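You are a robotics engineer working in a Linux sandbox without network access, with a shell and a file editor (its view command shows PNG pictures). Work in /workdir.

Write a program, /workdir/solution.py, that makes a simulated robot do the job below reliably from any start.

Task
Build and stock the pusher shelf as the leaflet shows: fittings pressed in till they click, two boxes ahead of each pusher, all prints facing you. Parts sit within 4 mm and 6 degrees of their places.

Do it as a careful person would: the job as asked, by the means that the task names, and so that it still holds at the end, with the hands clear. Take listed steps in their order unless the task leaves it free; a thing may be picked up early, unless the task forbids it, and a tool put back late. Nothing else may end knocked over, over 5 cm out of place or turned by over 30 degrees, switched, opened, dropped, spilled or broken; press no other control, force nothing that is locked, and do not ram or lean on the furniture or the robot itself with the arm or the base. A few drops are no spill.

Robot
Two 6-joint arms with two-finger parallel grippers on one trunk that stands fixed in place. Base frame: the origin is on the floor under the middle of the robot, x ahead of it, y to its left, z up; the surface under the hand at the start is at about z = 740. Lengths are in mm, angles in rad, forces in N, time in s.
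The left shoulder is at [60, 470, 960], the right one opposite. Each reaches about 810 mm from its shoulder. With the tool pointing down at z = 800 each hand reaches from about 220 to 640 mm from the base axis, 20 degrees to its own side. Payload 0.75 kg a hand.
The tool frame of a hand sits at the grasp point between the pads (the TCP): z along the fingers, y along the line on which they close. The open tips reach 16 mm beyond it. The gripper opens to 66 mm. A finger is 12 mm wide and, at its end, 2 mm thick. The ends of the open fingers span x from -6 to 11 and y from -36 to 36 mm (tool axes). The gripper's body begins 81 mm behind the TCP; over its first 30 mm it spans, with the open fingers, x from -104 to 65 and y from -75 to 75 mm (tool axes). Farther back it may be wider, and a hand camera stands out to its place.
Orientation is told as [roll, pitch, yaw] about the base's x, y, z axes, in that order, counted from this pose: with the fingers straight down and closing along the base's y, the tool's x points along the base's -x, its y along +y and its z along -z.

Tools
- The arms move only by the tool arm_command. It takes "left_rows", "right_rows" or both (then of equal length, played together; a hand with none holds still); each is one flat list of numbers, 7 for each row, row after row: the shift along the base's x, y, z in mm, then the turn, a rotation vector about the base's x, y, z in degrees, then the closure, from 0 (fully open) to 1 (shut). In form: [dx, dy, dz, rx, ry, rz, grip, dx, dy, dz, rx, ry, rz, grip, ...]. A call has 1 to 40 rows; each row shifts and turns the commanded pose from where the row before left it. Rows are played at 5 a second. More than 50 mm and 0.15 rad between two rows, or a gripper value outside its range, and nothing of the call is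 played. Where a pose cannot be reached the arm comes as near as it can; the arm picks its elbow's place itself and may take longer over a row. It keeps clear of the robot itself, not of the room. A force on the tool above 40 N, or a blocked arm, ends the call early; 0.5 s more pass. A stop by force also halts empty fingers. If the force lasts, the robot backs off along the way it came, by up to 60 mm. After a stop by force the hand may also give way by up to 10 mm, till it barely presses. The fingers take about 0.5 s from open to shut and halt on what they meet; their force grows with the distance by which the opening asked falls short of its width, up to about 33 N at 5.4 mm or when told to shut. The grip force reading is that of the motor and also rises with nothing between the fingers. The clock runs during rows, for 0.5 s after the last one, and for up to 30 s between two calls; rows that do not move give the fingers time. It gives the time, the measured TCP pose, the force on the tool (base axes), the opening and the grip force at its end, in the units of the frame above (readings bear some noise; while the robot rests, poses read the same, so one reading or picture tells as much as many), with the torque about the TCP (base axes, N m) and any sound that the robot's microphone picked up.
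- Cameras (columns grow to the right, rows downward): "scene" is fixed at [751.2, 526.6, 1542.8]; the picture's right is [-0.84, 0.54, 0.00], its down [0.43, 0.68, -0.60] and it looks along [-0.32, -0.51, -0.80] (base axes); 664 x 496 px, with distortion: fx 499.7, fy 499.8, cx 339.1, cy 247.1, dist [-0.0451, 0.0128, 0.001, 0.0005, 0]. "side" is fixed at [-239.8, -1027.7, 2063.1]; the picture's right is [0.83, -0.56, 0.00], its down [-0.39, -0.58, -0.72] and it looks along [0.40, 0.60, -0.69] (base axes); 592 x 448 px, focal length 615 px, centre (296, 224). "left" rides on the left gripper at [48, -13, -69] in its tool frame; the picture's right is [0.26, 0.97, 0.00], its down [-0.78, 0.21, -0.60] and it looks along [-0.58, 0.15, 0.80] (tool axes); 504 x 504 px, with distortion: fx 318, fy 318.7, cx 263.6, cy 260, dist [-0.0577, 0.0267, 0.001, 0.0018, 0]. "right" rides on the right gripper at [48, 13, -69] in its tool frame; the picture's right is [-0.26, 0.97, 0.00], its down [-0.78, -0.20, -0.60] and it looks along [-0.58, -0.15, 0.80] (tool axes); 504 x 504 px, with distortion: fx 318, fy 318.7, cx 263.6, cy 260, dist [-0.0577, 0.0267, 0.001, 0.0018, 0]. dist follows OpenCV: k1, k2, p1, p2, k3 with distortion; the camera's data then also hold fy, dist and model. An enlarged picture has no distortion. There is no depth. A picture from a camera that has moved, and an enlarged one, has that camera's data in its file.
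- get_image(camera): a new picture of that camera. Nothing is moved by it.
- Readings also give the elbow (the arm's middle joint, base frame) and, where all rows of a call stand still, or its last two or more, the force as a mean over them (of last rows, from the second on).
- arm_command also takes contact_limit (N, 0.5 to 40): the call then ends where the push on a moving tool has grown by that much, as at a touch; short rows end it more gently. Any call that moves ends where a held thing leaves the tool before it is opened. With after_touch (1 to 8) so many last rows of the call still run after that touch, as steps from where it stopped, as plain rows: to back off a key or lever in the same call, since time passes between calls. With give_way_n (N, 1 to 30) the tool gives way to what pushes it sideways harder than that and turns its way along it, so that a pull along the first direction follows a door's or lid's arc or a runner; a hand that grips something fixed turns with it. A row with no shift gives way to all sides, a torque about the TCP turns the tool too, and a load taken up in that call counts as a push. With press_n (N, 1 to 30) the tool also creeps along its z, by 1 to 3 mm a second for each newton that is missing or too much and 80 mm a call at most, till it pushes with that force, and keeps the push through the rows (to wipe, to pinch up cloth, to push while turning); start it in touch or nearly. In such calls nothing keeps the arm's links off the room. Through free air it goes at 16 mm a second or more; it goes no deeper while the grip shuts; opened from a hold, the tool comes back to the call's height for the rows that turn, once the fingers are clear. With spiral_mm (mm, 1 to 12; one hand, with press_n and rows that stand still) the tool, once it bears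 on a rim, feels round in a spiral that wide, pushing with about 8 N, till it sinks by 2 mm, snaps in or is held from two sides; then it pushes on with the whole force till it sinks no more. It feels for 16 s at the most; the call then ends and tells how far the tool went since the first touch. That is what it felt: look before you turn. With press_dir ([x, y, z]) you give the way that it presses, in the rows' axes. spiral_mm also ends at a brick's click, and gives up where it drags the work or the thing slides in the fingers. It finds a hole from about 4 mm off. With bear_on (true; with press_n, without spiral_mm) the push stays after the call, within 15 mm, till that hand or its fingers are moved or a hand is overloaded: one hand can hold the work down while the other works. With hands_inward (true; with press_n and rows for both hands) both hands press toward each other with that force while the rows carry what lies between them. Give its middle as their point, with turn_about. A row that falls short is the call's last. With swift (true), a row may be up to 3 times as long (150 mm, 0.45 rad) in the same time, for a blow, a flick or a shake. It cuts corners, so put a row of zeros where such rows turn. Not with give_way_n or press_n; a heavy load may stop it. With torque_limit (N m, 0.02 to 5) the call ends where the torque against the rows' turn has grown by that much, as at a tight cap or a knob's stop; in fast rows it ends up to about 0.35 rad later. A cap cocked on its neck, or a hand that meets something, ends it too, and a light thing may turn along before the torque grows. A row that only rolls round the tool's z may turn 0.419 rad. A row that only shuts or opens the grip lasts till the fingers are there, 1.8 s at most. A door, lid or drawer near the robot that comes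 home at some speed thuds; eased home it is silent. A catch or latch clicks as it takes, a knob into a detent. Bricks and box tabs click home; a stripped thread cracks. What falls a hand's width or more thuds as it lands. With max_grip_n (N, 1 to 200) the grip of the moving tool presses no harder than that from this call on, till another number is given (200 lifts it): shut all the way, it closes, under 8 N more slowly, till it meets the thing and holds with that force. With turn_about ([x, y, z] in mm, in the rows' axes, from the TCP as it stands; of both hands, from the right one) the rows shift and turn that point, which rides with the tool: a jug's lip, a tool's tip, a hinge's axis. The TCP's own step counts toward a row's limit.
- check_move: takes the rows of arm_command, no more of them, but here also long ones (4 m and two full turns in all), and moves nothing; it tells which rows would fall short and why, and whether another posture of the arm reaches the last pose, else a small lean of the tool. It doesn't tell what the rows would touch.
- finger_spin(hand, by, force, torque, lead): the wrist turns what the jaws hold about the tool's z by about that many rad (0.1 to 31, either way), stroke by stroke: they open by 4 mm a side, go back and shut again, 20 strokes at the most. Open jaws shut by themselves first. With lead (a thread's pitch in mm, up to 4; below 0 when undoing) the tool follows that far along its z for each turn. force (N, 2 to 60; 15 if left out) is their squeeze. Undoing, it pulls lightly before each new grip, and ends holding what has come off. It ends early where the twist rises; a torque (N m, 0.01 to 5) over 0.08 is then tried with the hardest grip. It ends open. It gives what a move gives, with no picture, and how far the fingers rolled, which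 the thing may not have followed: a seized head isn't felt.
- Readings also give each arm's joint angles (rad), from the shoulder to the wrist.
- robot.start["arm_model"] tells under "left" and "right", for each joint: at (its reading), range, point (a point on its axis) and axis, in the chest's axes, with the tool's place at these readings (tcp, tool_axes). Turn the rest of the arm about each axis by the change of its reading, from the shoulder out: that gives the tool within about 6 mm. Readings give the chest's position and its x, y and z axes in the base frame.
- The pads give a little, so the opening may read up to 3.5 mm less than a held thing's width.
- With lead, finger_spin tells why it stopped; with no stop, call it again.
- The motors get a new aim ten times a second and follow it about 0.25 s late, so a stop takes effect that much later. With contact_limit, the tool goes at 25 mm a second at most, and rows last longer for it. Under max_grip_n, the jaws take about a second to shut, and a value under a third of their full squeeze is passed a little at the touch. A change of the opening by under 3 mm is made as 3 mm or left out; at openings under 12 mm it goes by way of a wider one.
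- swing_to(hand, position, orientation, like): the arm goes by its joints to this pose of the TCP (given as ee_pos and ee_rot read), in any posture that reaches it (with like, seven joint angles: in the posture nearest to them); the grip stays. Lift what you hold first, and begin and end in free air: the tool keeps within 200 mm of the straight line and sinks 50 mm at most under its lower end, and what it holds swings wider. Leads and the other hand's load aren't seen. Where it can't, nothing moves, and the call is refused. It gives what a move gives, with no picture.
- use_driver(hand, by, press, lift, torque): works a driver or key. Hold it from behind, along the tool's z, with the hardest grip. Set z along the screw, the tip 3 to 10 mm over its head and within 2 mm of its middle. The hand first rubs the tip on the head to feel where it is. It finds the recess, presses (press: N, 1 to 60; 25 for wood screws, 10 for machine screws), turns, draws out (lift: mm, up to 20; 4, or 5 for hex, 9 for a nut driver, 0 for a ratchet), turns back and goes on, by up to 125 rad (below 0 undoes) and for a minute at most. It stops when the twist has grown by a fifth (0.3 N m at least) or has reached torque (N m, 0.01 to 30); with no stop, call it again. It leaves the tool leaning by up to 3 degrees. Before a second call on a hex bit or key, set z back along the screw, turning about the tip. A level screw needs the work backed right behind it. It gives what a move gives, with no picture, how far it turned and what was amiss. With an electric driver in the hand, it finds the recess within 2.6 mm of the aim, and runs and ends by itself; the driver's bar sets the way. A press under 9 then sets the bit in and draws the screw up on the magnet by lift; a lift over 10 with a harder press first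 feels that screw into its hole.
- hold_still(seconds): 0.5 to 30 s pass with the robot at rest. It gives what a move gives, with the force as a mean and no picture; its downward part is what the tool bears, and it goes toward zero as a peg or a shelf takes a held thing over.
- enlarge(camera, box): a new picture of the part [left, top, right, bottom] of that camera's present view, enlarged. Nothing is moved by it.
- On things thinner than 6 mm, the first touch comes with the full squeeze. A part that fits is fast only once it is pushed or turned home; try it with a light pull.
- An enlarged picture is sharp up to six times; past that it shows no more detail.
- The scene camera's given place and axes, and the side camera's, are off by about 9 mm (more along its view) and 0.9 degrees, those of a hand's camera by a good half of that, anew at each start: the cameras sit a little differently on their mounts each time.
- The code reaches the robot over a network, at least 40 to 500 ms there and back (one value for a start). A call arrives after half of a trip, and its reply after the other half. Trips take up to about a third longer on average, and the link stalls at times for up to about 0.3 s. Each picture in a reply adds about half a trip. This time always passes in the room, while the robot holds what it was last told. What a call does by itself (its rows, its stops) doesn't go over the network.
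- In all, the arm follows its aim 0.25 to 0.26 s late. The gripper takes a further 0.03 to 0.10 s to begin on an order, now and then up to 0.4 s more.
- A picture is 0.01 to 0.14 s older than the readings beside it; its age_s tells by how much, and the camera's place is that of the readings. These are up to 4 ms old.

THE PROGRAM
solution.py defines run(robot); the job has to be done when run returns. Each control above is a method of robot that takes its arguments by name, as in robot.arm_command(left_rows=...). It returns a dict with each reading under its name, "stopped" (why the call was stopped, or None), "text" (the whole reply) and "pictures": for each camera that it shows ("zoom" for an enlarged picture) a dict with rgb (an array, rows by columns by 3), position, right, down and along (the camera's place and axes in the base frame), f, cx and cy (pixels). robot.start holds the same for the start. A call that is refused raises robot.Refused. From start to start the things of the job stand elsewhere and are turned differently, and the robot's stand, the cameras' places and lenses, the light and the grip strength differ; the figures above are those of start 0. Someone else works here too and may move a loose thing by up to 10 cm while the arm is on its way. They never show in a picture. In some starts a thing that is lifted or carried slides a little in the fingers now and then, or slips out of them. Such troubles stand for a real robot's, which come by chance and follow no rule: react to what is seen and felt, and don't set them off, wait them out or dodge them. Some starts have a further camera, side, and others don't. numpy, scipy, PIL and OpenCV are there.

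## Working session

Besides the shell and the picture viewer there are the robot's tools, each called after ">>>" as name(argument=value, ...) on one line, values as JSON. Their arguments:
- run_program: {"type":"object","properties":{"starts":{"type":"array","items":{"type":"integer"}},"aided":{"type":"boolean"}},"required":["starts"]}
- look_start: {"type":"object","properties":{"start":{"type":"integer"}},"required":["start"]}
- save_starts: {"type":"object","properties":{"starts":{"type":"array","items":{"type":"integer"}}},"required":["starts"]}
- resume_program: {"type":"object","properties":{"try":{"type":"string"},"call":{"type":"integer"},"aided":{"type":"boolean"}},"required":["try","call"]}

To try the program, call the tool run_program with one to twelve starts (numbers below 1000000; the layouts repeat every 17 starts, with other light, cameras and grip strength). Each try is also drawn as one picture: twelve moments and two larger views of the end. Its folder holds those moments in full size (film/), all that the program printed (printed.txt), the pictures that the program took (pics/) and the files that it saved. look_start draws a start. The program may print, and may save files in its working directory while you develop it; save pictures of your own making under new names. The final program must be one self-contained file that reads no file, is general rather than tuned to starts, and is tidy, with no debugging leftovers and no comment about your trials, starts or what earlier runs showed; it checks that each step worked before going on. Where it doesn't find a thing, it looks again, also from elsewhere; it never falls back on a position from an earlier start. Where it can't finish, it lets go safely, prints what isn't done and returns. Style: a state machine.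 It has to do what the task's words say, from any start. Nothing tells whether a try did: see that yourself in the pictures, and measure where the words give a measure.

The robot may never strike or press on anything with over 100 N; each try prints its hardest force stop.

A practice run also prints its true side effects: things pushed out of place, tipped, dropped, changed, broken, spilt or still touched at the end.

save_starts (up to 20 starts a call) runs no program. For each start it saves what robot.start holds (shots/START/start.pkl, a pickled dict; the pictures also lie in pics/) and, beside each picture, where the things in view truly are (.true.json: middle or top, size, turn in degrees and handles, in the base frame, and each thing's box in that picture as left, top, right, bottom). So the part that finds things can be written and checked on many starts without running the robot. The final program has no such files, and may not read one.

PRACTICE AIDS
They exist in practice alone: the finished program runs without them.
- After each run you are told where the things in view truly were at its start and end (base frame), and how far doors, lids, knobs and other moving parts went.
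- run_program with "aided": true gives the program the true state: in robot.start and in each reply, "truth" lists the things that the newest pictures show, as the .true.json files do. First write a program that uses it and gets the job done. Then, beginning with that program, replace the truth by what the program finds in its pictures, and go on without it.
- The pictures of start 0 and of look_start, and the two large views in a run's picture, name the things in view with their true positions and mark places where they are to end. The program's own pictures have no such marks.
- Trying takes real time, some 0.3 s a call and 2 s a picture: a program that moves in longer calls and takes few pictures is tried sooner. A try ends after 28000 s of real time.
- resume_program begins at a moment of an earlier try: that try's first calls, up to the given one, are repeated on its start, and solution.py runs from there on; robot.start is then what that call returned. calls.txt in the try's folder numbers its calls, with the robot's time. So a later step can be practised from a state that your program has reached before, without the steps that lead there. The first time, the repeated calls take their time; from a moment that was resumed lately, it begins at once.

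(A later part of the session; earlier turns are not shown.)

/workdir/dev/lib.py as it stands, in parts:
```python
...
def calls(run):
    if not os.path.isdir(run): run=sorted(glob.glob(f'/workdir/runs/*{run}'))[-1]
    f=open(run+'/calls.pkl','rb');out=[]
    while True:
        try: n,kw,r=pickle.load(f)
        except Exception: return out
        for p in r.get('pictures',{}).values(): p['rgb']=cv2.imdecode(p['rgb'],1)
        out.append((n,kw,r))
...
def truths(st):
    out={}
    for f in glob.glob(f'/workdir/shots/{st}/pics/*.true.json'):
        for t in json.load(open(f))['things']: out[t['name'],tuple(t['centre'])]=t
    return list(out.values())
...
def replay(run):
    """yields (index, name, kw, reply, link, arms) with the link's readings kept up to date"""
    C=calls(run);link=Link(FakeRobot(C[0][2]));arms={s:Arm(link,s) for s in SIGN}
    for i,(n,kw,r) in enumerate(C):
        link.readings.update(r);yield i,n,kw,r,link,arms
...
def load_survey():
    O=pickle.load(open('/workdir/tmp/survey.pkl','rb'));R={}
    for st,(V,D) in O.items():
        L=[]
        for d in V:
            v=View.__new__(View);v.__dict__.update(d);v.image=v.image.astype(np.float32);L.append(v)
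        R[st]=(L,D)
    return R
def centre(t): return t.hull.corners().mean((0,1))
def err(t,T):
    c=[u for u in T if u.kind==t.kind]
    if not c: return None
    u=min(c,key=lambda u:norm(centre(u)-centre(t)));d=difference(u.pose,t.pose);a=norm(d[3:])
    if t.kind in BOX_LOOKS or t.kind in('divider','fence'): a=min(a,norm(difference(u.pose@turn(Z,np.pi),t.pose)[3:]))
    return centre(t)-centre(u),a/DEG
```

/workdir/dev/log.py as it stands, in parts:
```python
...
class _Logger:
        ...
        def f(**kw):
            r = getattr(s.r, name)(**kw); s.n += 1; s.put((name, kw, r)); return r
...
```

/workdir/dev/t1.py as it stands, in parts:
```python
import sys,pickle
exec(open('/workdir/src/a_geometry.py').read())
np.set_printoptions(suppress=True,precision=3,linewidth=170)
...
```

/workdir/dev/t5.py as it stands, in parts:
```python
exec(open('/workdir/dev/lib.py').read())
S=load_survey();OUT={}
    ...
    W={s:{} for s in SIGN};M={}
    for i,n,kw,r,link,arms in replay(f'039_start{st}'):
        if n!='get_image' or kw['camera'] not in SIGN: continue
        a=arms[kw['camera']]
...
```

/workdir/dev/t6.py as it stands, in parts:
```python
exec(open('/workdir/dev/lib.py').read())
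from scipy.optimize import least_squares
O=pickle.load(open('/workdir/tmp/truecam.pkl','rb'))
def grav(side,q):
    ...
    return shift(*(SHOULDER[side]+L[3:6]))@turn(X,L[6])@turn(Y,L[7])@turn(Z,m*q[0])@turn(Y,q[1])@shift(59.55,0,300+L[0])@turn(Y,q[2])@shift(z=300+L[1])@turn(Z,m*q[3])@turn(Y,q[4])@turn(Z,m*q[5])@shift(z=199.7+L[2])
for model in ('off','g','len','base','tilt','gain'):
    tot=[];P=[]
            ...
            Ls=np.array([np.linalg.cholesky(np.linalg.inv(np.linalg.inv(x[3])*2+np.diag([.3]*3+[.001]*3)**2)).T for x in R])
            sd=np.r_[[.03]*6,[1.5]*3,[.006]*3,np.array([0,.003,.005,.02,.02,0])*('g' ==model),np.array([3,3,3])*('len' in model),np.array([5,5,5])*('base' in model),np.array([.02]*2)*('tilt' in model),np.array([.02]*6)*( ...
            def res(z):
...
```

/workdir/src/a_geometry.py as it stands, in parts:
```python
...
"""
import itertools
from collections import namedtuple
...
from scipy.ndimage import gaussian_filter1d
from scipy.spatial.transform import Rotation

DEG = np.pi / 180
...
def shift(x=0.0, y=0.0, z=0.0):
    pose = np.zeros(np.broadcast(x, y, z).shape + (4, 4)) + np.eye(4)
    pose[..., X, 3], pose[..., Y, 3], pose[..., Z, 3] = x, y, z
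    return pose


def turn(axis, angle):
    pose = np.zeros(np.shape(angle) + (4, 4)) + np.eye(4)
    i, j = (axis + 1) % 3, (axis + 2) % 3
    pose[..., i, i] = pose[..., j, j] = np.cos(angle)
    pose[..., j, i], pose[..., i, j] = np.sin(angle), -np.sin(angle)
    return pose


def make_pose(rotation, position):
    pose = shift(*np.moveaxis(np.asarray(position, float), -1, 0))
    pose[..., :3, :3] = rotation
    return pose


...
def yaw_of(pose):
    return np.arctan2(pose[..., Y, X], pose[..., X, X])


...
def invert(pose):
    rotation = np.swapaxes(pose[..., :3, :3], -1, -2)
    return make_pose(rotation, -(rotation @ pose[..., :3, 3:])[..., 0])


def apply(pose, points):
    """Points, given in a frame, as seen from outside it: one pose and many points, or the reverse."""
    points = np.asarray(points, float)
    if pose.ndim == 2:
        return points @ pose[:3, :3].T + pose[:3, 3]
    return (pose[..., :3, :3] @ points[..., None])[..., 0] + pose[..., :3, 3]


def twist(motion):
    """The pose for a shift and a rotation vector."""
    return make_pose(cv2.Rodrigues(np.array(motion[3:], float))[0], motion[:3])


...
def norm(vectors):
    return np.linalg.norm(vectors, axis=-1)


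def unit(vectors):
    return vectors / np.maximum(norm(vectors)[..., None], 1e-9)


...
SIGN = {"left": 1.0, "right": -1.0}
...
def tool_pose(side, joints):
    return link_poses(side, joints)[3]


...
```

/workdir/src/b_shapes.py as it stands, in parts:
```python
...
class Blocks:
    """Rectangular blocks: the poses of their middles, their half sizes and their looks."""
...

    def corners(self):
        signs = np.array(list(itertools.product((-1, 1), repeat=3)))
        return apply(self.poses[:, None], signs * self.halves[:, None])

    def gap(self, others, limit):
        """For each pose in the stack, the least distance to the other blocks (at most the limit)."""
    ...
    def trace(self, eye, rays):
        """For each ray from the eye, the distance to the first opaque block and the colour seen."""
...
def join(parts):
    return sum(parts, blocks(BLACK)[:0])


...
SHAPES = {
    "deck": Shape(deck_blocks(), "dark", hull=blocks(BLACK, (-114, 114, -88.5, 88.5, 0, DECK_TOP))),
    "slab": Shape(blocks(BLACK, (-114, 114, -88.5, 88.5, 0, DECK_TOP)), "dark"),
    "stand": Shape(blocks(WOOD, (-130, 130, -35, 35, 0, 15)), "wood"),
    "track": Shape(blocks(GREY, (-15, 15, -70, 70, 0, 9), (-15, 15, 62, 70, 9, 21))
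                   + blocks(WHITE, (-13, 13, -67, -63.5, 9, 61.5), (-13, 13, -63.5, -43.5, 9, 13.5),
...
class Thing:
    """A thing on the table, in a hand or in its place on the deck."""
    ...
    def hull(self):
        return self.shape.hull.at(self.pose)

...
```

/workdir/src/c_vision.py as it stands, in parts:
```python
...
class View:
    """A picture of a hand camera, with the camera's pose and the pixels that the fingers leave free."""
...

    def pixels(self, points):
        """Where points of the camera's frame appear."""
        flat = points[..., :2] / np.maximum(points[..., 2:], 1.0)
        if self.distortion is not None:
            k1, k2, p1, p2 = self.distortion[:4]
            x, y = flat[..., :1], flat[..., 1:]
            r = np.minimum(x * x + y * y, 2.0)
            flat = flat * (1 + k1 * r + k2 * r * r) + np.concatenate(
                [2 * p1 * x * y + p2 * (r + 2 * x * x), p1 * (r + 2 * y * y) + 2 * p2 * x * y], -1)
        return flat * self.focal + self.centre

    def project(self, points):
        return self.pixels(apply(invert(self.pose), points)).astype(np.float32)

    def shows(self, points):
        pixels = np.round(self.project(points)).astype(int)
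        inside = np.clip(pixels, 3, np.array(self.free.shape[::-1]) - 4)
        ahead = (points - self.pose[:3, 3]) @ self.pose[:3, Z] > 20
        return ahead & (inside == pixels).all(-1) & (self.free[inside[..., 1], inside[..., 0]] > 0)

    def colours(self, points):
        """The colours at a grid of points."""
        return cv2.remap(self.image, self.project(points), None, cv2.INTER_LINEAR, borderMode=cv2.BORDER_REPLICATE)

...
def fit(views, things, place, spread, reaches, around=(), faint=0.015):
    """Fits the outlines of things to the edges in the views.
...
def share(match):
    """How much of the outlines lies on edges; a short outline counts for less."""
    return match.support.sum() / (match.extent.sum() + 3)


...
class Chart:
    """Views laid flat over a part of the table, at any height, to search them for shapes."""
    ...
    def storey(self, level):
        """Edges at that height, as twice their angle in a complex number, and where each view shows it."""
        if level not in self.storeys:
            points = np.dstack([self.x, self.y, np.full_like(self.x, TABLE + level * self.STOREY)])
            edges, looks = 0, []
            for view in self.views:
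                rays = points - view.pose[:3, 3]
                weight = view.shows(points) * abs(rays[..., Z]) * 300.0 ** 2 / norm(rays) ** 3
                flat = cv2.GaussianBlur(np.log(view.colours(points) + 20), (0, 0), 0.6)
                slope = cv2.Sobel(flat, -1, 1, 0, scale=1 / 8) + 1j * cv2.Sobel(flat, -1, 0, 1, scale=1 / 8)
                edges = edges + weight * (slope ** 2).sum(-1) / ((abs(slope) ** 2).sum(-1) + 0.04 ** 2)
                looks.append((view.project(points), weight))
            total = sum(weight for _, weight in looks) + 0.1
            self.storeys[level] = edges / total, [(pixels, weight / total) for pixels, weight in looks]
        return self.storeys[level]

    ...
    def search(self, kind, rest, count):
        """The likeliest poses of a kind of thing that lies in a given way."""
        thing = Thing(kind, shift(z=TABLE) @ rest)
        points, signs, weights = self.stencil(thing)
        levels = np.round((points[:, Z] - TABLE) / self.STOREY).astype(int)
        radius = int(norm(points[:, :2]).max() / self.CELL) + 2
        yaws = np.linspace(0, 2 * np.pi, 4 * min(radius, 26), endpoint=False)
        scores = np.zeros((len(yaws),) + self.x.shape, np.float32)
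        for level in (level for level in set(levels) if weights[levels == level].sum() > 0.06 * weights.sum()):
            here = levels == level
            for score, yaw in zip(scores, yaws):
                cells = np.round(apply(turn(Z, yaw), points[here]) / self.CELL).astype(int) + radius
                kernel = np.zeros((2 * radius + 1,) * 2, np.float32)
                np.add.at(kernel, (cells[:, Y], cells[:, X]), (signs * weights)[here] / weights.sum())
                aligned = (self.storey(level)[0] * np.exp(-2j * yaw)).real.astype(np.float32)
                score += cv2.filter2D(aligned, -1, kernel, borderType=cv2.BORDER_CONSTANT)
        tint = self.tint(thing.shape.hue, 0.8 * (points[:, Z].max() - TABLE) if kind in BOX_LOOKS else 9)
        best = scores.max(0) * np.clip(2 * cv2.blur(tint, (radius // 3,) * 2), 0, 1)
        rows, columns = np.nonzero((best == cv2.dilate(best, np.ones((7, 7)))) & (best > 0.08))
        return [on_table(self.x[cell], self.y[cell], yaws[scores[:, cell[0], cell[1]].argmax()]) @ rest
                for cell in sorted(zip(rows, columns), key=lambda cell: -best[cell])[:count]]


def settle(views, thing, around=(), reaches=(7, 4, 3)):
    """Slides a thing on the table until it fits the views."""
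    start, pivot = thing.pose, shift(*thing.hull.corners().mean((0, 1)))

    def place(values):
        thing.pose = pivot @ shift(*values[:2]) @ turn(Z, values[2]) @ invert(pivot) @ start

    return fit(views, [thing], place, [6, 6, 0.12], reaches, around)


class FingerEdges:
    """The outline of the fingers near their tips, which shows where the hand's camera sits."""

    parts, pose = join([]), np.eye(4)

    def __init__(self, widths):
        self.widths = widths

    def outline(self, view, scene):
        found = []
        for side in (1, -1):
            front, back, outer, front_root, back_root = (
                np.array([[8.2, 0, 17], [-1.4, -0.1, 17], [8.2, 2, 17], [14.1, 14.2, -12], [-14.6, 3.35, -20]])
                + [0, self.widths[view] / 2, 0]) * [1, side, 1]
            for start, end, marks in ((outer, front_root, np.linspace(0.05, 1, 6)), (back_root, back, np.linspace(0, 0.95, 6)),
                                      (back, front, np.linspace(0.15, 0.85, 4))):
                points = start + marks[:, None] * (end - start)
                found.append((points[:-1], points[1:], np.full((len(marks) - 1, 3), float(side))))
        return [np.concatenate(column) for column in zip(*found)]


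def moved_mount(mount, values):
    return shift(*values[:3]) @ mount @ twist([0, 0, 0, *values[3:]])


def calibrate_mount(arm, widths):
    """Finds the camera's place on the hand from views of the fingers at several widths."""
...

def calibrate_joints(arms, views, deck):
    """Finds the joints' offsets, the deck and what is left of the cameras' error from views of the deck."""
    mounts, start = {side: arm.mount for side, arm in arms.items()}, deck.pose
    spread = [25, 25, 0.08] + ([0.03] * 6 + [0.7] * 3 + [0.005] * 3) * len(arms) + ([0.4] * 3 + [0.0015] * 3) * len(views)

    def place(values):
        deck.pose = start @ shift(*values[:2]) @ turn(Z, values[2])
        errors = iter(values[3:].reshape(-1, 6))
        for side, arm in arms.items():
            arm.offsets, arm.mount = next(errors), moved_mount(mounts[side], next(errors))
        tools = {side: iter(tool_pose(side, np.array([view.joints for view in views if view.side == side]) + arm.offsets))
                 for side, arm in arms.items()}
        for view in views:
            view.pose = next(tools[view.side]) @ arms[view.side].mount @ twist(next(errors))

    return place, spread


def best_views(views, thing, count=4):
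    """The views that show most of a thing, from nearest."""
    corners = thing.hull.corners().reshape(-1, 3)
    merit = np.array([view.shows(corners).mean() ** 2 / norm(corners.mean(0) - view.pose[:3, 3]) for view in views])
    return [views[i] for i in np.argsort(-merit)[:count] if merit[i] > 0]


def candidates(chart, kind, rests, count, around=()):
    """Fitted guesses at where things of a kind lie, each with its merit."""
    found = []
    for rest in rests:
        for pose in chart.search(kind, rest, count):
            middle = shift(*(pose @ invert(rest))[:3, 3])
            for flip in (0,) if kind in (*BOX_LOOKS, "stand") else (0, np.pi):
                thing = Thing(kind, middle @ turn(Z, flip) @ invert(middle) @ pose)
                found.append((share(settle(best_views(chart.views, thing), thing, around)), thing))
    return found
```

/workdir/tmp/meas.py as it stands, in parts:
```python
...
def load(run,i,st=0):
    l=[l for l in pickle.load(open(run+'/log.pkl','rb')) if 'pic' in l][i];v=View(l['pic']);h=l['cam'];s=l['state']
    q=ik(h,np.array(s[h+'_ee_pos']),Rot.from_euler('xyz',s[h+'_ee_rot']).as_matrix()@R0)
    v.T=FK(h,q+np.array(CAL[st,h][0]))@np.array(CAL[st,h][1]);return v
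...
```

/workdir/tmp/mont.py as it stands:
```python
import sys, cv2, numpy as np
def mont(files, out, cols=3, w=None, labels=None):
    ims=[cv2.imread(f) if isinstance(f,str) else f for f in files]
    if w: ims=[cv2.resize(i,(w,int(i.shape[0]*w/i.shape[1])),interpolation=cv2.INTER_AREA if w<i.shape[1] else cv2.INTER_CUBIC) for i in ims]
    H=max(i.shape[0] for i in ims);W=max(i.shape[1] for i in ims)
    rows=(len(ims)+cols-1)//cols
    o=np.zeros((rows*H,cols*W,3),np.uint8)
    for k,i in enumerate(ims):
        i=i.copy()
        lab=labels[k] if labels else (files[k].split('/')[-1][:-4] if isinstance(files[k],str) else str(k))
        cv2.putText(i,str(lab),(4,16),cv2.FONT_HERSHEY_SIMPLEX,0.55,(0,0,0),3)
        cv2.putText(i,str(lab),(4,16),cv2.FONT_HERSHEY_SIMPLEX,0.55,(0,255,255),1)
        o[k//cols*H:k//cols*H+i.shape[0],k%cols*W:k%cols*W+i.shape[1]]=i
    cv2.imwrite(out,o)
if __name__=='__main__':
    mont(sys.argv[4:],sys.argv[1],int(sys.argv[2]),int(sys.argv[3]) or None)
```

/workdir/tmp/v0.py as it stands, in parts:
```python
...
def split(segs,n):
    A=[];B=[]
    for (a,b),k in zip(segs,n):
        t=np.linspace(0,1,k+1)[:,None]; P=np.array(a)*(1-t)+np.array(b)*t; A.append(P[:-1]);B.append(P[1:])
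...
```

```bash
cd /workdir
sed -i "s/for model in ('off','g','len','base','tilt','gain'):/for model in ('base','base len','base gain','base g','base tilt'):/; s/('g' ==model)/model.endswith(' g')/" dev/t6.py
cat >> dev/t6.py <<'EOF'
    if model=='base': print(np.c_[P[::2,21:24],P[1::2,21:24],P[::2,6:9],P[1::2,6:9]],np.round(tot))
EOF
python3 dev/t6.py; python3 - <<'EOF'
import pickle,numpy as np
np.set_printoptions(suppress=True,precision=2,linewidth=170)
for s in (0,4,5):
    p=pickle.load(open(f'/workdir/shots/{s}/start.pkl','rb'));m=p['arm_model']['left']
    print(m.keys() if isinstance(m,dict) else m, [ (j['point']) for j in m['joints']] if 'joints' in m else m)
EOF
```

```text
base 41.1 
  mean [-0.27 -0.16  0.13  0.72 -0.62 -0.25  1.02  0.11 -1.57 -0.12  0.07  0.02 -1.74 -0.23  1.64] 
  sd   [0.52 0.34 0.5  1.51 1.47 2.02 0.58 0.62 0.96 0.32 0.13 0.13 5.62 1.85 2.  ]
[[ -1.79  -1.46   1.7    1.44  -1.89   3.69   1.31  -0.11  -2.02   0.55   1.13  -0.47]
 [ -1.08   2.34   4.84  -3.48   0.17   1.88   1.67  -0.27   0.19   1.73  -0.33  -1.68]
 [  7.19   1.65   0.16   6.27  -1.96   3.37   1.3    0.18  -0.91   1.13   0.97  -1.03]
 [-11.77   2.6   -1.81  -0.1   -0.63  -1.62   1.37  -0.09  -0.27   1.3    1.17  -2.16]
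 [ -1.32   0.79   2.7   -4.78  -1.87   2.7    0.57  -0.51  -1.58   0.94   0.35  -0.96]
 [ -4.54  -2.14   2.    -7.61  -0.91   0.84   0.32   0.51  -2.66   0.39   0.47  -2.19]
 [  8.91  -0.38   3.06 -12.58   3.07  -1.09  -0.12  -0.42  -1.61   1.45  -1.11  -4.19]
 [ -4.19   2.4    4.21  -3.51  -2.7    0.79   0.31  -0.08  -1.67   2.15   0.14  -2.27]
 [  1.91  -1.99   3.18  -0.28  -1.27  -1.09   0.76  -0.76  -1.38   1.22   0.73  -1.33]] [ 48.  35.  24.  40.  42.  60. 188.  21.  66.  40.  84.  38.  31. 109.  82.  26.  55.  34.]
base len 37.2 
  mean [-0.27 -0.14  0.06  0.73 -0.56 -0.22  0.86  0.09 -0.35 -0.12  0.07  0.02  1.12  0.24 -1.46 -2.22 -0.17  0.32] 
  sd   [0.51 0.22 0.48 1.51 1.51 2.02 0.58 0.8  0.2  0.31 0.13 0.13 1.39 0.82 0.88 6.23 1.92 1.91]
base gain 34.3 
  mean [-0.28 -0.12  0.13  0.71 -0.65 -0.24  0.96  0.04 -1.6  -0.11  0.09  0.03 -1.73  0.    2.09  0.13  0.18  0.23  0.34  0.14  0.1 ] 
  sd   [0.5  0.44 0.52 1.5  1.38 2.01 0.57 0.7  0.88 0.31 0.14 0.13 5.44 1.7  2.01 0.41 0.43 0.44 0.41 0.33 0.16]
base g 40.1 
  mean [-0.3   0.05  0.38  0.7  -0.63 -0.29  1.03  0.1  -2.01 -0.14  0.07  0.02 -0.21 -1.42 -1.84 -1.55 -2.28 -0.29  1.81] 
  sd   [0.52 0.35 0.73 1.5  1.5  2.01 0.55 0.64 0.9  0.3  0.14 0.13 0.35 2.49 4.25 4.24 6.2  1.7  1.69]
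base tilt 36.5 
  mean [-0.22  0.19  0.06  0.7  -0.65 -0.18  0.85  0.11 -1.78 -0.07  0.05  0.   -2.09 -0.19  1.1   0.05 -0.32] 
  sd   [0.53 0.45 0.54 1.46 1.5  2.04 0.49 0.65 0.9  0.31 0.12 0.11 5.74 2.11 1.67 0.24 0.31]
dict_keys(['at', 'range', 'point', 'axis', 'slides', 'tcp', 'tool_axes']) {'at': [0.92084, 0.36477, 0.0, 1.28735, 0.0007, 1.51233, 0.91665], 'range': [[-3.05433, 3.05433], [-1.81514, 1.22173], [0.0, 0.0], [0.03491, 3.10669], [-3.05433, 3.05433], [-1.8326, 2.19911], [-3.05433, 3.05433]], 'point': [[60.0, 470.0, -48.0], [60.0, 470.0, 0.0], [60.0, 470.0, 0.0], [158.4, 340.5, 259.0], [279.1, 181.8, 242.8], [339.4, 102.5, 234.7], [337.9, 104.3, 130.0]], 'axis': [[0.0, 0.0, -1.0], [0.7961, 0.6052, 0.0], [0.0, 0.0, 0.0], [0.7961, 0.6052, 0.0], [-0.6032, 0.7935, 0.0812], [0.7961, 0.6052, -0.0007], [0.0143, -0.0177, 0.9997]], 'slides': [False, False, False, False, False, False, False], 'tcp': [336.6, 106.0, 35.0], 'tool_axes': [[-0.9999, 0.0031, 0.0136], [0.0034, 0.9998, 0.0176], [-0.0136, 0.0177, -0.9998]]}
dict_keys(['at', 'range', 'point', 'axis', 'slides', 'tcp', 'tool_axes']) {'at': [0.90216, 0.27367, 0.0, 1.27845, 0.0014, 1.61164, 0.89832], 'range': [[-3.05433, 3.05433], [-1.81514, 1.22173], [0.0, 0.0], [0.03491, 3.10669], [-3.05433, 3.05433], [-1.8326, 2.19911], [-3.05433, 3.05433]], 'point': [[60.0, 470.0, -48.1], [60.0, 470.0, 0.0], [60.0, 470.0, 0.0], [145.8, 361.4, 272.7], [269.8, 204.5, 276.4], [331.8, 126.0, 278.3], [330.2, 127.8, 173.6]], 'axis': [[0.0, 0.0, -1.0], [0.7847, 0.6199, 0.0], [0.0, 0.0, 0.0], [0.7847, 0.6199, 0.0], [-0.6198, 0.7845, -0.0186], [0.7847, 0.6199, -0.0014], [0.0149, -0.0166, 0.9998]], 'slides': [False, False, False, False, False, False, False], 'tcp': [328.9, 129.3, 78.6], 'tool_axes': [[-0.9999, 0.003, 0.0141], [0.0032, 0.9999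, 0.0166], [-0.0141, 0.0166, -0.9998]]}
dict_keys(['at', 'range', 'point', 'axis', 'slides', 'tcp', 'tool_axes']) {'at': [0.58434, 0.19897, 0.0, 1.40202, 0.00035, 1.56347, 0.58189], 'range': [[-3.05433, 3.05433], [-1.81514, 1.22173], [0.0, 0.0], [0.03491, 3.10669], [-3.05433, 3.05433], [-1.8326, 2.19911], [-3.05433, 3.05433]], 'point': [[60.0, 470.0, -48.0], [60.0, 470.0, 0.0], [60.0, 470.0, 0.0], [158.2, 405.1, 282.3], [324.9, 294.8, 276.3], [408.3, 239.7, 273.2], [406.3, 241.0, 168.5]], 'axis': [[0.0, 0.0, -1.0], [0.5516, 0.8341, 0.0], [0.0, 0.0, 0.0], [0.5516, 0.8341, 0.0], [-0.8337, 0.5514, 0.0303], [0.5516, 0.8341, -0.0003], [0.0193, -0.0124, 0.9997]], 'slides': [False, False, False, False, False, False, False], 'tcp': [404.5, 242.1, 73.5], 'tool_axes': [[-0.9998, 0.0014, 0.0185], [0.0017, 0.9999, 0.0124], [-0.0185, 0.0124, -0.9998]]}
```

```bash
cd /workdir
python3 - <<'EOF'
s=open('src/c_vision.py').read()
a=s.index('def calibrate_joints');b=s.index('def best_views')
s=s[:a]+'''def calibrate_joints(arms, views, things, reaches, leeway=1.0):
    """Fits the joints' offsets, what is left of the cameras' error and the things, all at once."""
    offsets = np.array([arm.offsets for arm in arms.values()])
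    mounts, starts = [arm.mount for arm in arms.values()], [thing.pose for thing in things]
    owners = np.array([list(arms).index(view.side) for view in views])
    joints = np.array([view.joints for view in views])
    spread = np.concatenate([np.tile(np.array([25, 25, 0.08]) * leeway, len(things)),
                             np.tile([0.03 * leeway] * 6 + [0.7] * 3 + [0.004] * 3, len(arms)),
                             np.tile([0.5] * 3 + [0.002] * 3, len(views))])

    def place(values):
        slides, errors, own = np.split(values, np.cumsum([3 * len(things), 12 * len(arms)]))
        for thing, start, slide in zip(things, starts, slides.reshape(-1, 3)):
            thing.pose = slid(start, slide)
        cameras = np.zeros((len(views), 4, 4))
        for k, (arm, error) in enumerate(zip(arms.values(), errors.reshape(-1, 12))):
            arm.offsets, arm.mount = offsets[k] + error[:6], moved_mount(mounts[k], error[6:])
            cameras[owners == k] = tool_pose(arm.side, joints[owners == k] + arm.offsets) @ arm.mount
        for view, pose in zip(views, cameras @ twist(own.reshape(-1, 6))):
            view.pose = pose

    return fit(views, things, place, spread, reaches, faint=0.05 if reaches[0] > 20 else 0.015)


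'''+s[b:]
a=s.index('def settle');b=s.index('class FingerEdges')
s=s[:a]+'''def slid(pose, values):
    """A pose shifted along the table and turned about the upright through its origin."""
    return make_pose(turn(Z, values[2])[:3, :3] @ pose[:3, :3], pose[:3, 3] + [*values[:2], 0])


def settle(views, thing, around=(), reaches=(7, 4, 3)):
    """Slides a thing on the table until it fits the views, each of which may be a little off."""
    start, cameras = thing.pose, np.array([view.pose for view in views]).reshape(-1, 4, 4)

    def place(values):
        thing.pose = slid(start, values[:3])
        for view, pose in zip(views, cameras @ shift(*values[3:].reshape(-1, 3).T)):
            view.pose = pose

    match = fit(views, [thing], place, [6, 6, 0.12] + [0.7] * 3 * len(views), reaches, around)
    for view, pose in zip(views, cameras):
        view.pose = pose
    return match


'''+s[b:]
s=s.replace('''    def pixels(self, points):''','''    def without(self, things):
        """The same view with the pixels of these things blanked out."""
        view = copy.copy(self)
        view.free = self.free.copy()
        for corners in (corners for thing in things for corners in thing.hull.grown(1.5).corners()):
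            if apply(invert(self.pose), corners)[:, Z].min() > 20:
                cv2.fillConvexPoly(view.free, cv2.convexHull(self.project(corners).astype(np.int32)), 0)
        return view

    def pixels(self, points):''')
s=s.replace('''                flat = cv2.GaussianBlur(np.log(view.colours(points) + 20), (0, 0), 0.6)
''','''                flat = np.log(view.colours(points) + 20)
                flat -= cv2.GaussianBlur(flat, (0, 0), 2)
''').replace('''                edges = edges + weight * (slope ** 2).sum(-1) / ((abs(slope) ** 2).sum(-1) + 0.04 ** 2)
''','''                power = (abs(slope) ** 2).sum(-1)
                edges = edges + weight * (slope ** 2).sum(-1) / (power + cv2.GaussianBlur(power, (0, 0), 1.5) + 0.02 ** 2)
''').replace('best > 0.08','best > 0.04')
open('src/c_vision.py','w').write(s)
s=open('src/b_shapes.py').read()
s=s.replace('''    def corners(self):''','''    def grown(self, margin):
        return Blocks(self.poses, self.halves + margin, self.looks)

    def corners(self):''')
open('src/b_shapes.py','w').write(s)
s=open('src/a_geometry.py').read()
s=s.replace('import itertools','import copy\nimport itertools')
s=s.replace('''    return make_pose(cv2.Rodrigues(np.array(motion[3:], float))[0], motion[:3])''','''    motion = np.array(motion, float)
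    return make_pose(Rotation.from_rotvec(motion[..., 3:]).as_matrix(), motion[..., :3])''')
open('src/a_geometry.py','w').write(s)
EOF
cat > dev/t2.py <<'EOF'
exec(open('/workdir/dev/lib.py').read())
OUT={}
for st in range(9):
    W={s:{} for s in SIGN};V=[]
    for i,n,kw,r,link,arms in replay(f'039_start{st}'):
        if n!='get_image' or kw['camera'] not in SIGN: continue
        a=arms[kw['camera']];v=View(r['pictures'][a.side],a)
        if len(W[a.side])<2:
            W[a.side][v]=a.width
            if len(W[a.side])==2: calibrate_mount(a,W[a.side]);a.mount=shift(1,0,-1.5)@a.mount
        else: V.append(v)
    T=list(map(true_thing,truths(st)))
    t0=time.time();CV=V[2:7]+V[9:]
    P=np.array([p for v in CV for p in Chart([v],(330,-300),(800,320)).search('slab',np.eye(4),1)])
    d=norm(P[:,None,:2,3]-P[:,:2,3])+100*abs(np.sin(yaw_of(P)[:,None]-yaw_of(P)))
    slab=Thing('slab',P[d.sum(1).argmin()])
    calibrate_joints(arms,CV,[slab],(60,45,30,20,12,8,5))
    deck=max((Thing('deck',slab.pose@turn(Z,f)) for f in (0,np.pi)),key=lambda d:share(settle(CV,d,reaches=(3,3))))
    calibrate_joints(arms,V,[deck],(5,3,3),0.5);K=[deck]
    print(st,'deck',err(deck,T)[0][:2],end=' ')
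    chart=Chart([v.without(K) for v in V],(190,-520),(850,580))
    for kind,n in (('stand',1),('teal',2),('purple',2),('orange',2)):
        F=sorted(candidates(chart,kind,SHAPES[kind].rests[:1],n+2),key=lambda f:-f[0]);c=0
        for s,t in F:
            if c<n and t.hull.gap(join([k.hull for k in K]),5)>-2: K.append(t);c+=1
    t1=time.time();m=calibrate_joints(arms,V,K,(8,5,3,3),0.5)
    E=np.array([err(t,T)[0][:2] for t in K if t.kind!='stand'])
    print('%.1f %.1f'%(t1-t0,time.time()-t1),len(K),round(share(m),2),'mean',E.mean(0),'sd',E.std(0),arms['left'].offsets/DEG,arms['right'].offsets/DEG)
    OUT[st]=([(v.__dict__|{'image':v.image.astype(np.uint8)}) for v in V],[(t.kind,t.pose) for t in K])
pickle.dump(OUT,open('/workdir/tmp/survey.pkl','wb'))
EOF
python3 dev/t2.py
cat > dev/t3.py <<'EOF'
exec(open('/workdir/dev/lib.py').read())
S=load_survey()
for st in eval(sys.argv[1]):
    V,K=S[st];K=[Thing(*k) for k in K];T=list(map(true_thing,truths(st)));t0=time.time()
    chart=Chart([v.without(K) for v in V],(190,-520),(850,580))
    for kind,n,cnt in (('track',1,10),('divider',2,10)):
        F=sorted(candidates(chart,kind,SHAPES[kind].rests[:n],cnt),key=lambda f:-f[0]);o=[]
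        for s,t in F[:14]:
            e=err(t,T);o.append('%.2f%s'%(s,'' if e is None else '*' if norm(e[0])<15 and e[1]<8 else 'o' if norm(e[0])<40 else '-'))
        print(st,kind[:3],'%.1f'%(time.time()-t0),*o)
EOF
python3 dev/t3.py "range(9)"
```

```text
0 deck [ 0.95 -0.49] 9.1 1.2 8 0.78 mean [ 2.46 -0.82] sd [1.14 1.32] [ 0.2  -0.02 -0.43 -0.55 -0.37  0.12] [-0.59 -0.17  0.06  0.86 -0.24 -2.95]
1 deck [ 4.14 -0.59] 9.0 1.2 8 0.75 mean [ 4.02 -0.13] sd [0.9 1.4] [-1.3  -0.31 -0.19  2.74 -0.25  1.83] [-0.36 -0.01 -0.28  0.54 -0.7  -1.17]
2 deck [-6.18  0.27] 9.0 1.2 8 0.77 mean [-4.16  0.85] sd [0.75 1.52] [-0.75 -0.36 -0.06  1.41  1.89 -0.56] [-0.29 -0.2   0.02  1.08  1.25  1.68]
3 deck [ 8.28 -5.34] 9.0 1.2 8 0.72 mean [ 7.2  -2.49] sd [2.11 1.73] [ 0.62 -0.66  0.47  0.53 -4.64  0.08] [-0.71 -0.13 -0.02 -0.15 -0.41 -1.43]
4 deck [4.   3.54] 9.2 1.2 8 0.76 mean [6.04 1.84] sd [0.55 1.58] [-1.03  0.11 -0.52  1.92 -0.29  2.23] [-1.13 -0.19 -0.16  3.25 -1.39  1.69]
5 deck [7.31 5.88] 9.4 1.3 8 0.69 mean [7.19 3.59] sd [1.35 2.51] [-0.01 -0.24 -0.2  -1.12 -0.82  2.05] [ 0.74  0.17 -0.6  -1.5  -1.84 -0.22]
6 deck [-1.16  9.35] 9.2 1.2 8 0.8 mean [0.81 7.86] sd [5.12 2.38] [-0.81  0.03 -0.09 -1.46  2.42  2.28] [ 0.45  0.48 -1.37  1.52 -1.33 -3.96]
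7 deck [ 5.49 -1.48] 9.0 1.2 8 0.72 mean [ 5.65 -0.87] sd [0.76 2.01] [-1.15 -0.01 -0.36  2.94 -0.91 -0.29] [-1.2  -0.95  0.9   2.   -1.09 -0.74]
8 deck [ 23.02 -20.66] 9.2 1.4 8 0.52 mean [ 27.47 -42.32] sd [24.82 65.54] [ 1.9  -3.71  0.98 -3.45  0.38 -2.64] [-2.52  0.25 -0.95  0.09  0.89 -4.03]
0 tra 4.2 0.65* 0.62* 0.48* 0.48- 0.48o 0.46o 0.43* 0.41o 0.35* 0.32- 0.31- 0.30- 0.30o 0.29*
0 div 8.6 0.69* 0.69* 0.64* 0.63- 0.63o 0.63o 0.63o 0.62* 0.61* 0.60- 0.49- 0.39- 0.38- 0.36-
1 tra 3.8 0.67* 0.59* 0.56* 0.47o 0.46o 0.46o 0.42- 0.36- 0.34o 0.33- 0.32- 0.32- 0.31- 0.31-
1 div 8.0 0.68* 0.68* 0.64* 0.61* 0.59* 0.58o 0.39o 0.35- 0.33- 0.32- 0.31- 0.29- 0.29- 0.29-
2 tra 3.9 0.64* 0.64* 0.51* 0.48o 0.46o 0.44- 0.40o 0.37o 0.29- 0.28- 0.28- 0.28- 0.27- 0.27-
2 div 8.1 0.73* 0.73* 0.73* 0.73* 0.72* 0.72* 0.62* 0.59* 0.59* 0.59o 0.59o 0.50o 0.35o 0.27-
3 tra 3.9 0.61* 0.53* 0.51o 0.47* 0.47- 0.41o 0.39o 0.33* 0.29- 0.29- 0.29- 0.28- 0.27- 0.25-
3 div 8.1 0.68* 0.64* 0.64* 0.62* 0.57* 0.55o 0.50o 0.49- 0.49- 0.42o 0.42o 0.39o 0.39o 0.37o
4 tra 3.8 0.57* 0.56* 0.53* 0.51o 0.48* 0.46o 0.43o 0.42- 0.31- 0.29- 0.28- 0.28- 0.28- 0.25-
4 div 8.1 0.72* 0.72* 0.69* 0.68* 0.68* 0.55* 0.55o 0.54o 0.34o 0.34o 0.32- 0.32- 0.32- 0.32-
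5 tra 3.7 0.60* 0.59* 0.58* 0.48- 0.47o 0.45- 0.45o 0.41o 0.40- 0.39- 0.35- 0.34- 0.34o 0.28-
5 div 7.9 0.62* 0.62* 0.61* 0.60* 0.54o 0.47* 0.43o 0.30o 0.29o 0.29o 0.28- 0.28- 0.28o 0.27o
6 tra 3.8 0.65* 0.62* 0.59* 0.49o 0.47o 0.46- 0.43- 0.41o 0.41- 0.40- 0.38- 0.33o 0.33- 0.33-
6 div 7.9 0.74* 0.74* 0.74* 0.74* 0.72* 0.68* 0.65o 0.63- 0.57o 0.50- 0.41o 0.39o 0.39o 0.35o
7 tra 3.7 0.60* 0.56* 0.51* 0.46o 0.45o 0.44- 0.42o 0.41o 0.39- 0.37o 0.34* 0.34- 0.30- 0.29o
7 div 7.8 0.62* 0.60* 0.58* 0.50o 0.50o 0.47o 0.47o 0.46o 0.36o 0.36o 0.32o 0.32- 0.32- 0.31-
8 tra 3.8 0.59o 0.58o 0.55o 0.53o 0.49o 0.47o 0.46- 0.43o 0.43- 0.38o 0.34- 0.33- 0.29o 0.26o
8 div 7.9 0.43o 0.41- 0.38o 0.38- 0.36o 0.36o 0.36o 0.35- 0.31- 0.31- 0.29- 0.27- 0.26- 0.26-
```

```bash
cd /workdir
python3 - <<'EOF'
s=open('src/c_vision.py').read()
s=s.replace('''def calibrate_joints(arms, views, things, reaches, leeway=1.0):
    """Fits the joints' offsets, what is left of the cameras' error and the things, all at once."""''','''def calibration(arms, views, things, leeway):
    """The unknowns of a calibration: the things, the joints' offsets and what is left of the cameras' error."""''')
s=s.replace('''    return fit(views, things, place, spread, reaches, faint=0.05 if reaches[0] > 20 else 0.015)
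''','''    return place, spread


def calibrate_on_deck(arms, sightings):
    """Calibrates the joints, given where the deck seems to be in each of several views; gives the deck."""
    views, poses = list(sightings), np.array(list(sightings.values()))
    askew = yaw_of(poses)[:, None] - yaw_of(poses)
    apart = norm(poses[:, None, :2, 3] - poses[:, :2, 3]) + 150 * abs(np.sin(askew))
    middle = apart.sum(1).argmin()
    slab = Thing("slab", poses[middle])
    corners = slab.shape.hull.corners()[0, 1::2]
    seen = {view: view.project(apply(pose @ turn(Z, np.pi * (np.cos(angle) < 0)), corners))
            for view, pose, angle, off in zip(views, poses, askew[middle], apart[middle]) if off < 130}
    place, spread = calibration(arms, views, [slab], 1.0)

    def errors(values):
        place(values * spread)
        return np.concatenate([values] + [(view.project(apply(slab.pose, corners)) - pixels).ravel() / 4
                                          for view, pixels in seen.items()])

    errors(least_squares(errors, np.zeros(len(spread)), loss="soft_l1", max_nfev=15).x)
    fit(views, [slab], *calibration(arms, views, [slab], 0.7), (20, 12, 8, 5), faint=0.05)
    decks = [Thing("deck", slab.pose @ turn(Z, flip)) for flip in (0, np.pi)]
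    return max(decks, key=lambda deck: share(settle(views, deck, reaches=(3, 3))))
''')
s=s.replace("self.pixels(apply(invert(self.pose), points)).astype(np.float32)","self.pixels(apply(invert(self.pose), points))")
s=s.replace("cv2.remap(self.image, self.project(points), None,","cv2.remap(self.image, self.project(points).astype(np.float32), None,")
s=s.replace("looks.append((view.project(points), weight))","looks.append((view.project(points).astype(np.float32), weight))")
open('src/c_vision.py','w').write(s)
s=open('src/a_geometry.py').read()
s=s.replace('from scipy.spatial','from scipy.optimize import least_squares\nfrom scipy.spatial')
open('src/a_geometry.py','w').write(s)
s=open('dev/t2.py').read()
a=s.index('    P=np.array([p for v');b=s.index("    print(st,'deck'")
s=s[:a]+'''    deck=calibrate_on_deck(arms,{v:p for v in CV for p in Chart([v],(330,-300),(800,320)).search('slab',np.eye(4),1)})
    fit(V,[deck],*calibration(arms,V,[deck],0.5),(5,3,3));K=[deck]
'''+s[b:]
s=s.replace("calibrate_joints(arms,V,K,(8,5,3,3),0.5)","fit(V,K,*calibration(arms,V,K,0.5),(8,5,3,3))")
open('dev/t2.py','w').write(s)
EOF
python3 dev/t2.py
cat > dev/t7.py <<'EOF'
exec(open('/workdir/dev/lib.py').read())
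S=load_survey();R={}
PTS={'track':{'top':(10,10,9),'band':(0,10,9),'stop':(0,66,21),'slider':(10,-50,13.5),'side+':(15,0,5),'side-':(-15,0,5),'padF':(0,-67,40),'padB':(0,-63.5,45),'beside':(22,0,0)},
 'lying':{'blade':(0,0,30),'footside':(-7,0,2.5),'under':(0,0,0),'foottop':(-4,0,5)},'divider':{'blade':(0,0,30),'foot':(4.5,0,5),'side':(7,0,2.5)},'teal':{'top':(15,8,82),'side':(24,0,72)},'purple':{'top':(15,8,82)},'orange':{'top':(15,8,82)},'deck':{'top':(95,0,16),'floor':(42,0,11),'side':(114,0,8),'side2':(0,-88.5,8)},'stand':{'top':(-20,0,15),'side':(0,-35,8)}}
for st,(V,K) in S.items():
    K=[Thing(*k) for k in K];T=list(map(true_thing,truths(st)));G=K[0].pose@invert([t for t in T if t.kind=='deck'][0].pose)
    for t in [t for t in T if t.kind in('track','divider')]:
        t.pose=G@t.pose;settle(best_views(V,t),t,K);K.append(t)
    scene=join([t.parts for t in K])+TABLE_TOP
    for t in K:
        kind='lying' if t.kind=='divider' and t.pose[2,2]<.5 else t.kind
        for v in best_views(V,t,3):
            eye=v.pose[:3,3];a=np.linspace(0,6.28,60);ring=centre(t)*[1,1,0]+np.c_[np.cos(a),np.sin(a),0*a]*(170 if kind in('deck','stand') else 90)+[0,0,740]
            ok=v.shows(ring)&(scene.trace(eye,unit(ring-eye))[0]>norm(ring-eye)-1)
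            if ok.sum()<15: continue
            g=np.median(v.colours(ring[None])[0][ok],0)
            for name,p in PTS[kind].items():
                p=apply(t.pose,p)[None]
                if v.shows(p)[0] and scene.trace(eye,unit(p-eye))[0][0]>norm(p-eye)[0]-1 and abs(g[0]/g[2]-1)<.2: R.setdefault((kind,name),[]).append(v.colours(p[None])[0,0]/g)
for k,c in R.items(): c=np.array(c);print(k,len(c),np.median(c,0),np.percentile(c.mean(1),[10,90]),np.percentile(c[:,0]/c[:,2],[10,90]))
EOF
python3 dev/t7.py
```

```text
0 deck [ 0.94 -0.51] 9.4 1.2 8 0.78 mean [ 2.45 -0.82] sd [1.15 1.32] [ 0.2  -0.02 -0.43 -0.55 -0.37  0.14] [-0.59 -0.18  0.07  0.86 -0.23 -2.93]
1 deck [ 3.95 -0.16] 9.3 1.2 8 0.75 mean [ 3.92 -0.01] sd [0.93 1.42] [-1.3  -0.29 -0.21  2.73 -0.22  1.92] [-0.34  0.   -0.29  0.54 -0.7  -1.12]
2 deck [-6.07  1.4 ] 9.2 1.2 8 0.77 mean [-4.18  0.95] sd [0.76 1.53] [-0.75 -0.36 -0.06  1.41  1.89 -0.63] [-0.27 -0.16 -0.01  1.08  1.26  1.74]
3 deck [ 8.79 -6.62] 9.1 1.1 8 0.72 mean [ 7.49 -2.72] sd [2.22 1.73] [ 0.66 -0.62  0.42  0.52 -4.66  0.16] [-0.74 -0.12 -0.03 -0.16 -0.4  -1.4 ]
4 deck [4.06 3.6 ] 9.0 1.2 8 0.76 mean [6.01 1.79] sd [0.54 1.59] [-1.02  0.12 -0.54  1.92 -0.28  2.28] [-1.13 -0.18 -0.19  3.24 -1.37  1.78]
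5 deck [7.29 6.09] 9.2 1.3 8 0.69 mean [7.16 3.64] sd [1.38 2.53] [-0.01 -0.25 -0.2  -1.12 -0.82  2.03] [ 0.75  0.18 -0.61 -1.5  -1.84 -0.18]
6 deck [-0.78 10.46] 9.2 1.2 8 0.8 mean [0.97 8.09] sd [5.24 2.42] [-0.84  0.03 -0.07 -1.46  2.41  2.3 ] [ 0.46  0.52 -1.43  1.53 -1.32 -4.03]
7 deck [ 7.06 -1.29] 9.7 1.1 8 0.7 mean [ 6.2 -0.8] sd [0.64 2.08] [-0.99 -0.26 -0.22  2.87 -1.   -0.33] [-1.19 -0.86  0.83  1.99 -1.1  -0.39]
8 deck [-0.56  3.7 ] 9.1 1.3 8 0.76 mean [0.85 2.48] sd [0.82 1.25] [ 0.29  0.07 -0.27 -1.79  0.58 -2.7 ] [ 0.16  0.34 -1.09  0.12  0.96 -4.02]
('deck', 'top') 26 [0.32 0.29 0.28] [0.28 0.35] [1.12 1.19]
('deck', 'floor') 27 [0.31 0.28 0.26] [0.25 0.34] [1.13 1.21]
('deck', 'side2') 15 [0.18 0.17 0.17] [0.12 0.31] [1.02 1.15]
('stand', 'top') 18 [1.32 1.07 0.77] [0.83 1.23] [1.33 1.87]
('teal', 'top') 47 [0.5  1.03 1.01] [0.76 1.03] [0.43 0.79]
('teal', 'side') 24 [0.51 0.77 0.74] [0.52 0.86] [0.56 0.88]
('purple', 'top') 43 [0.9  0.63 1.11] [0.79 1.09] [0.77 0.89]
('orange', 'top') 38 [1.51 0.92 0.51] [0.9 1.3] [1.79 3.79]
('lying', 'blade') 66 [0.87 0.9  0.89] [0.83 0.96] [0.95 0.98]
('lying', 'footside') 70 [1.31 1.32 1.33] [1.09 1.48] [0.96 1.01]
('lying', 'foottop') 24 [0.82 0.84 0.83] [0.57 1.09] [0.96 1.  ]
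('lying', 'under') 45 [0.82 0.82 0.83] [0.66 0.96] [0.97 1.01]
('divider', 'blade') 32 [0.87 0.9  0.91] [0.79 1.14] [0.94 0.97]
('divider', 'foot') 32 [1.08 1.12 1.13] [1.02 1.25] [0.95 1.  ]
('divider', 'side') 11 [0.58 0.58 0.57] [0.52 0.8 ] [1.   1.08]
('track', 'top') 60 [1.1  1.08 1.09] [1.01 1.19] [0.95 1.03]
('track', 'band') 56 [1.25 1.18 1.11] [1.   1.43] [1.   1.15]
('track', 'stop') 61 [1.1  1.08 1.09] [1.02 1.21] [0.98 1.03]
('track', 'slider') 43 [1.24 1.21 1.22] [0.89 1.47] [1.01 1.09]
('track', 'side-') 23 [0.56 0.55 0.55] [0.44 0.95] [0.98 1.03]
('track', 'padB') 29 [1.16 1.13 1.1 ] [0.87 1.23] [1.03 1.09]
('track', 'beside') 47 [0.91 0.92 0.92] [0.81 1.05] [0.94 1.02]
('track', 'side+') 34 [0.58 0.57 0.59] [0.4  0.86] [0.95 1.02]
('track', 'padF') 31 [1.18 1.15 1.13] [0.93 1.45] [1.02 1.07]
('deck', 'side') 6 [0.21 0.2  0.19] [0.16 0.32] [1.06 1.12]
('stand', 'side') 8 [0.48 0.39 0.28] [0.32 0.85] [1.25 1.83]
```

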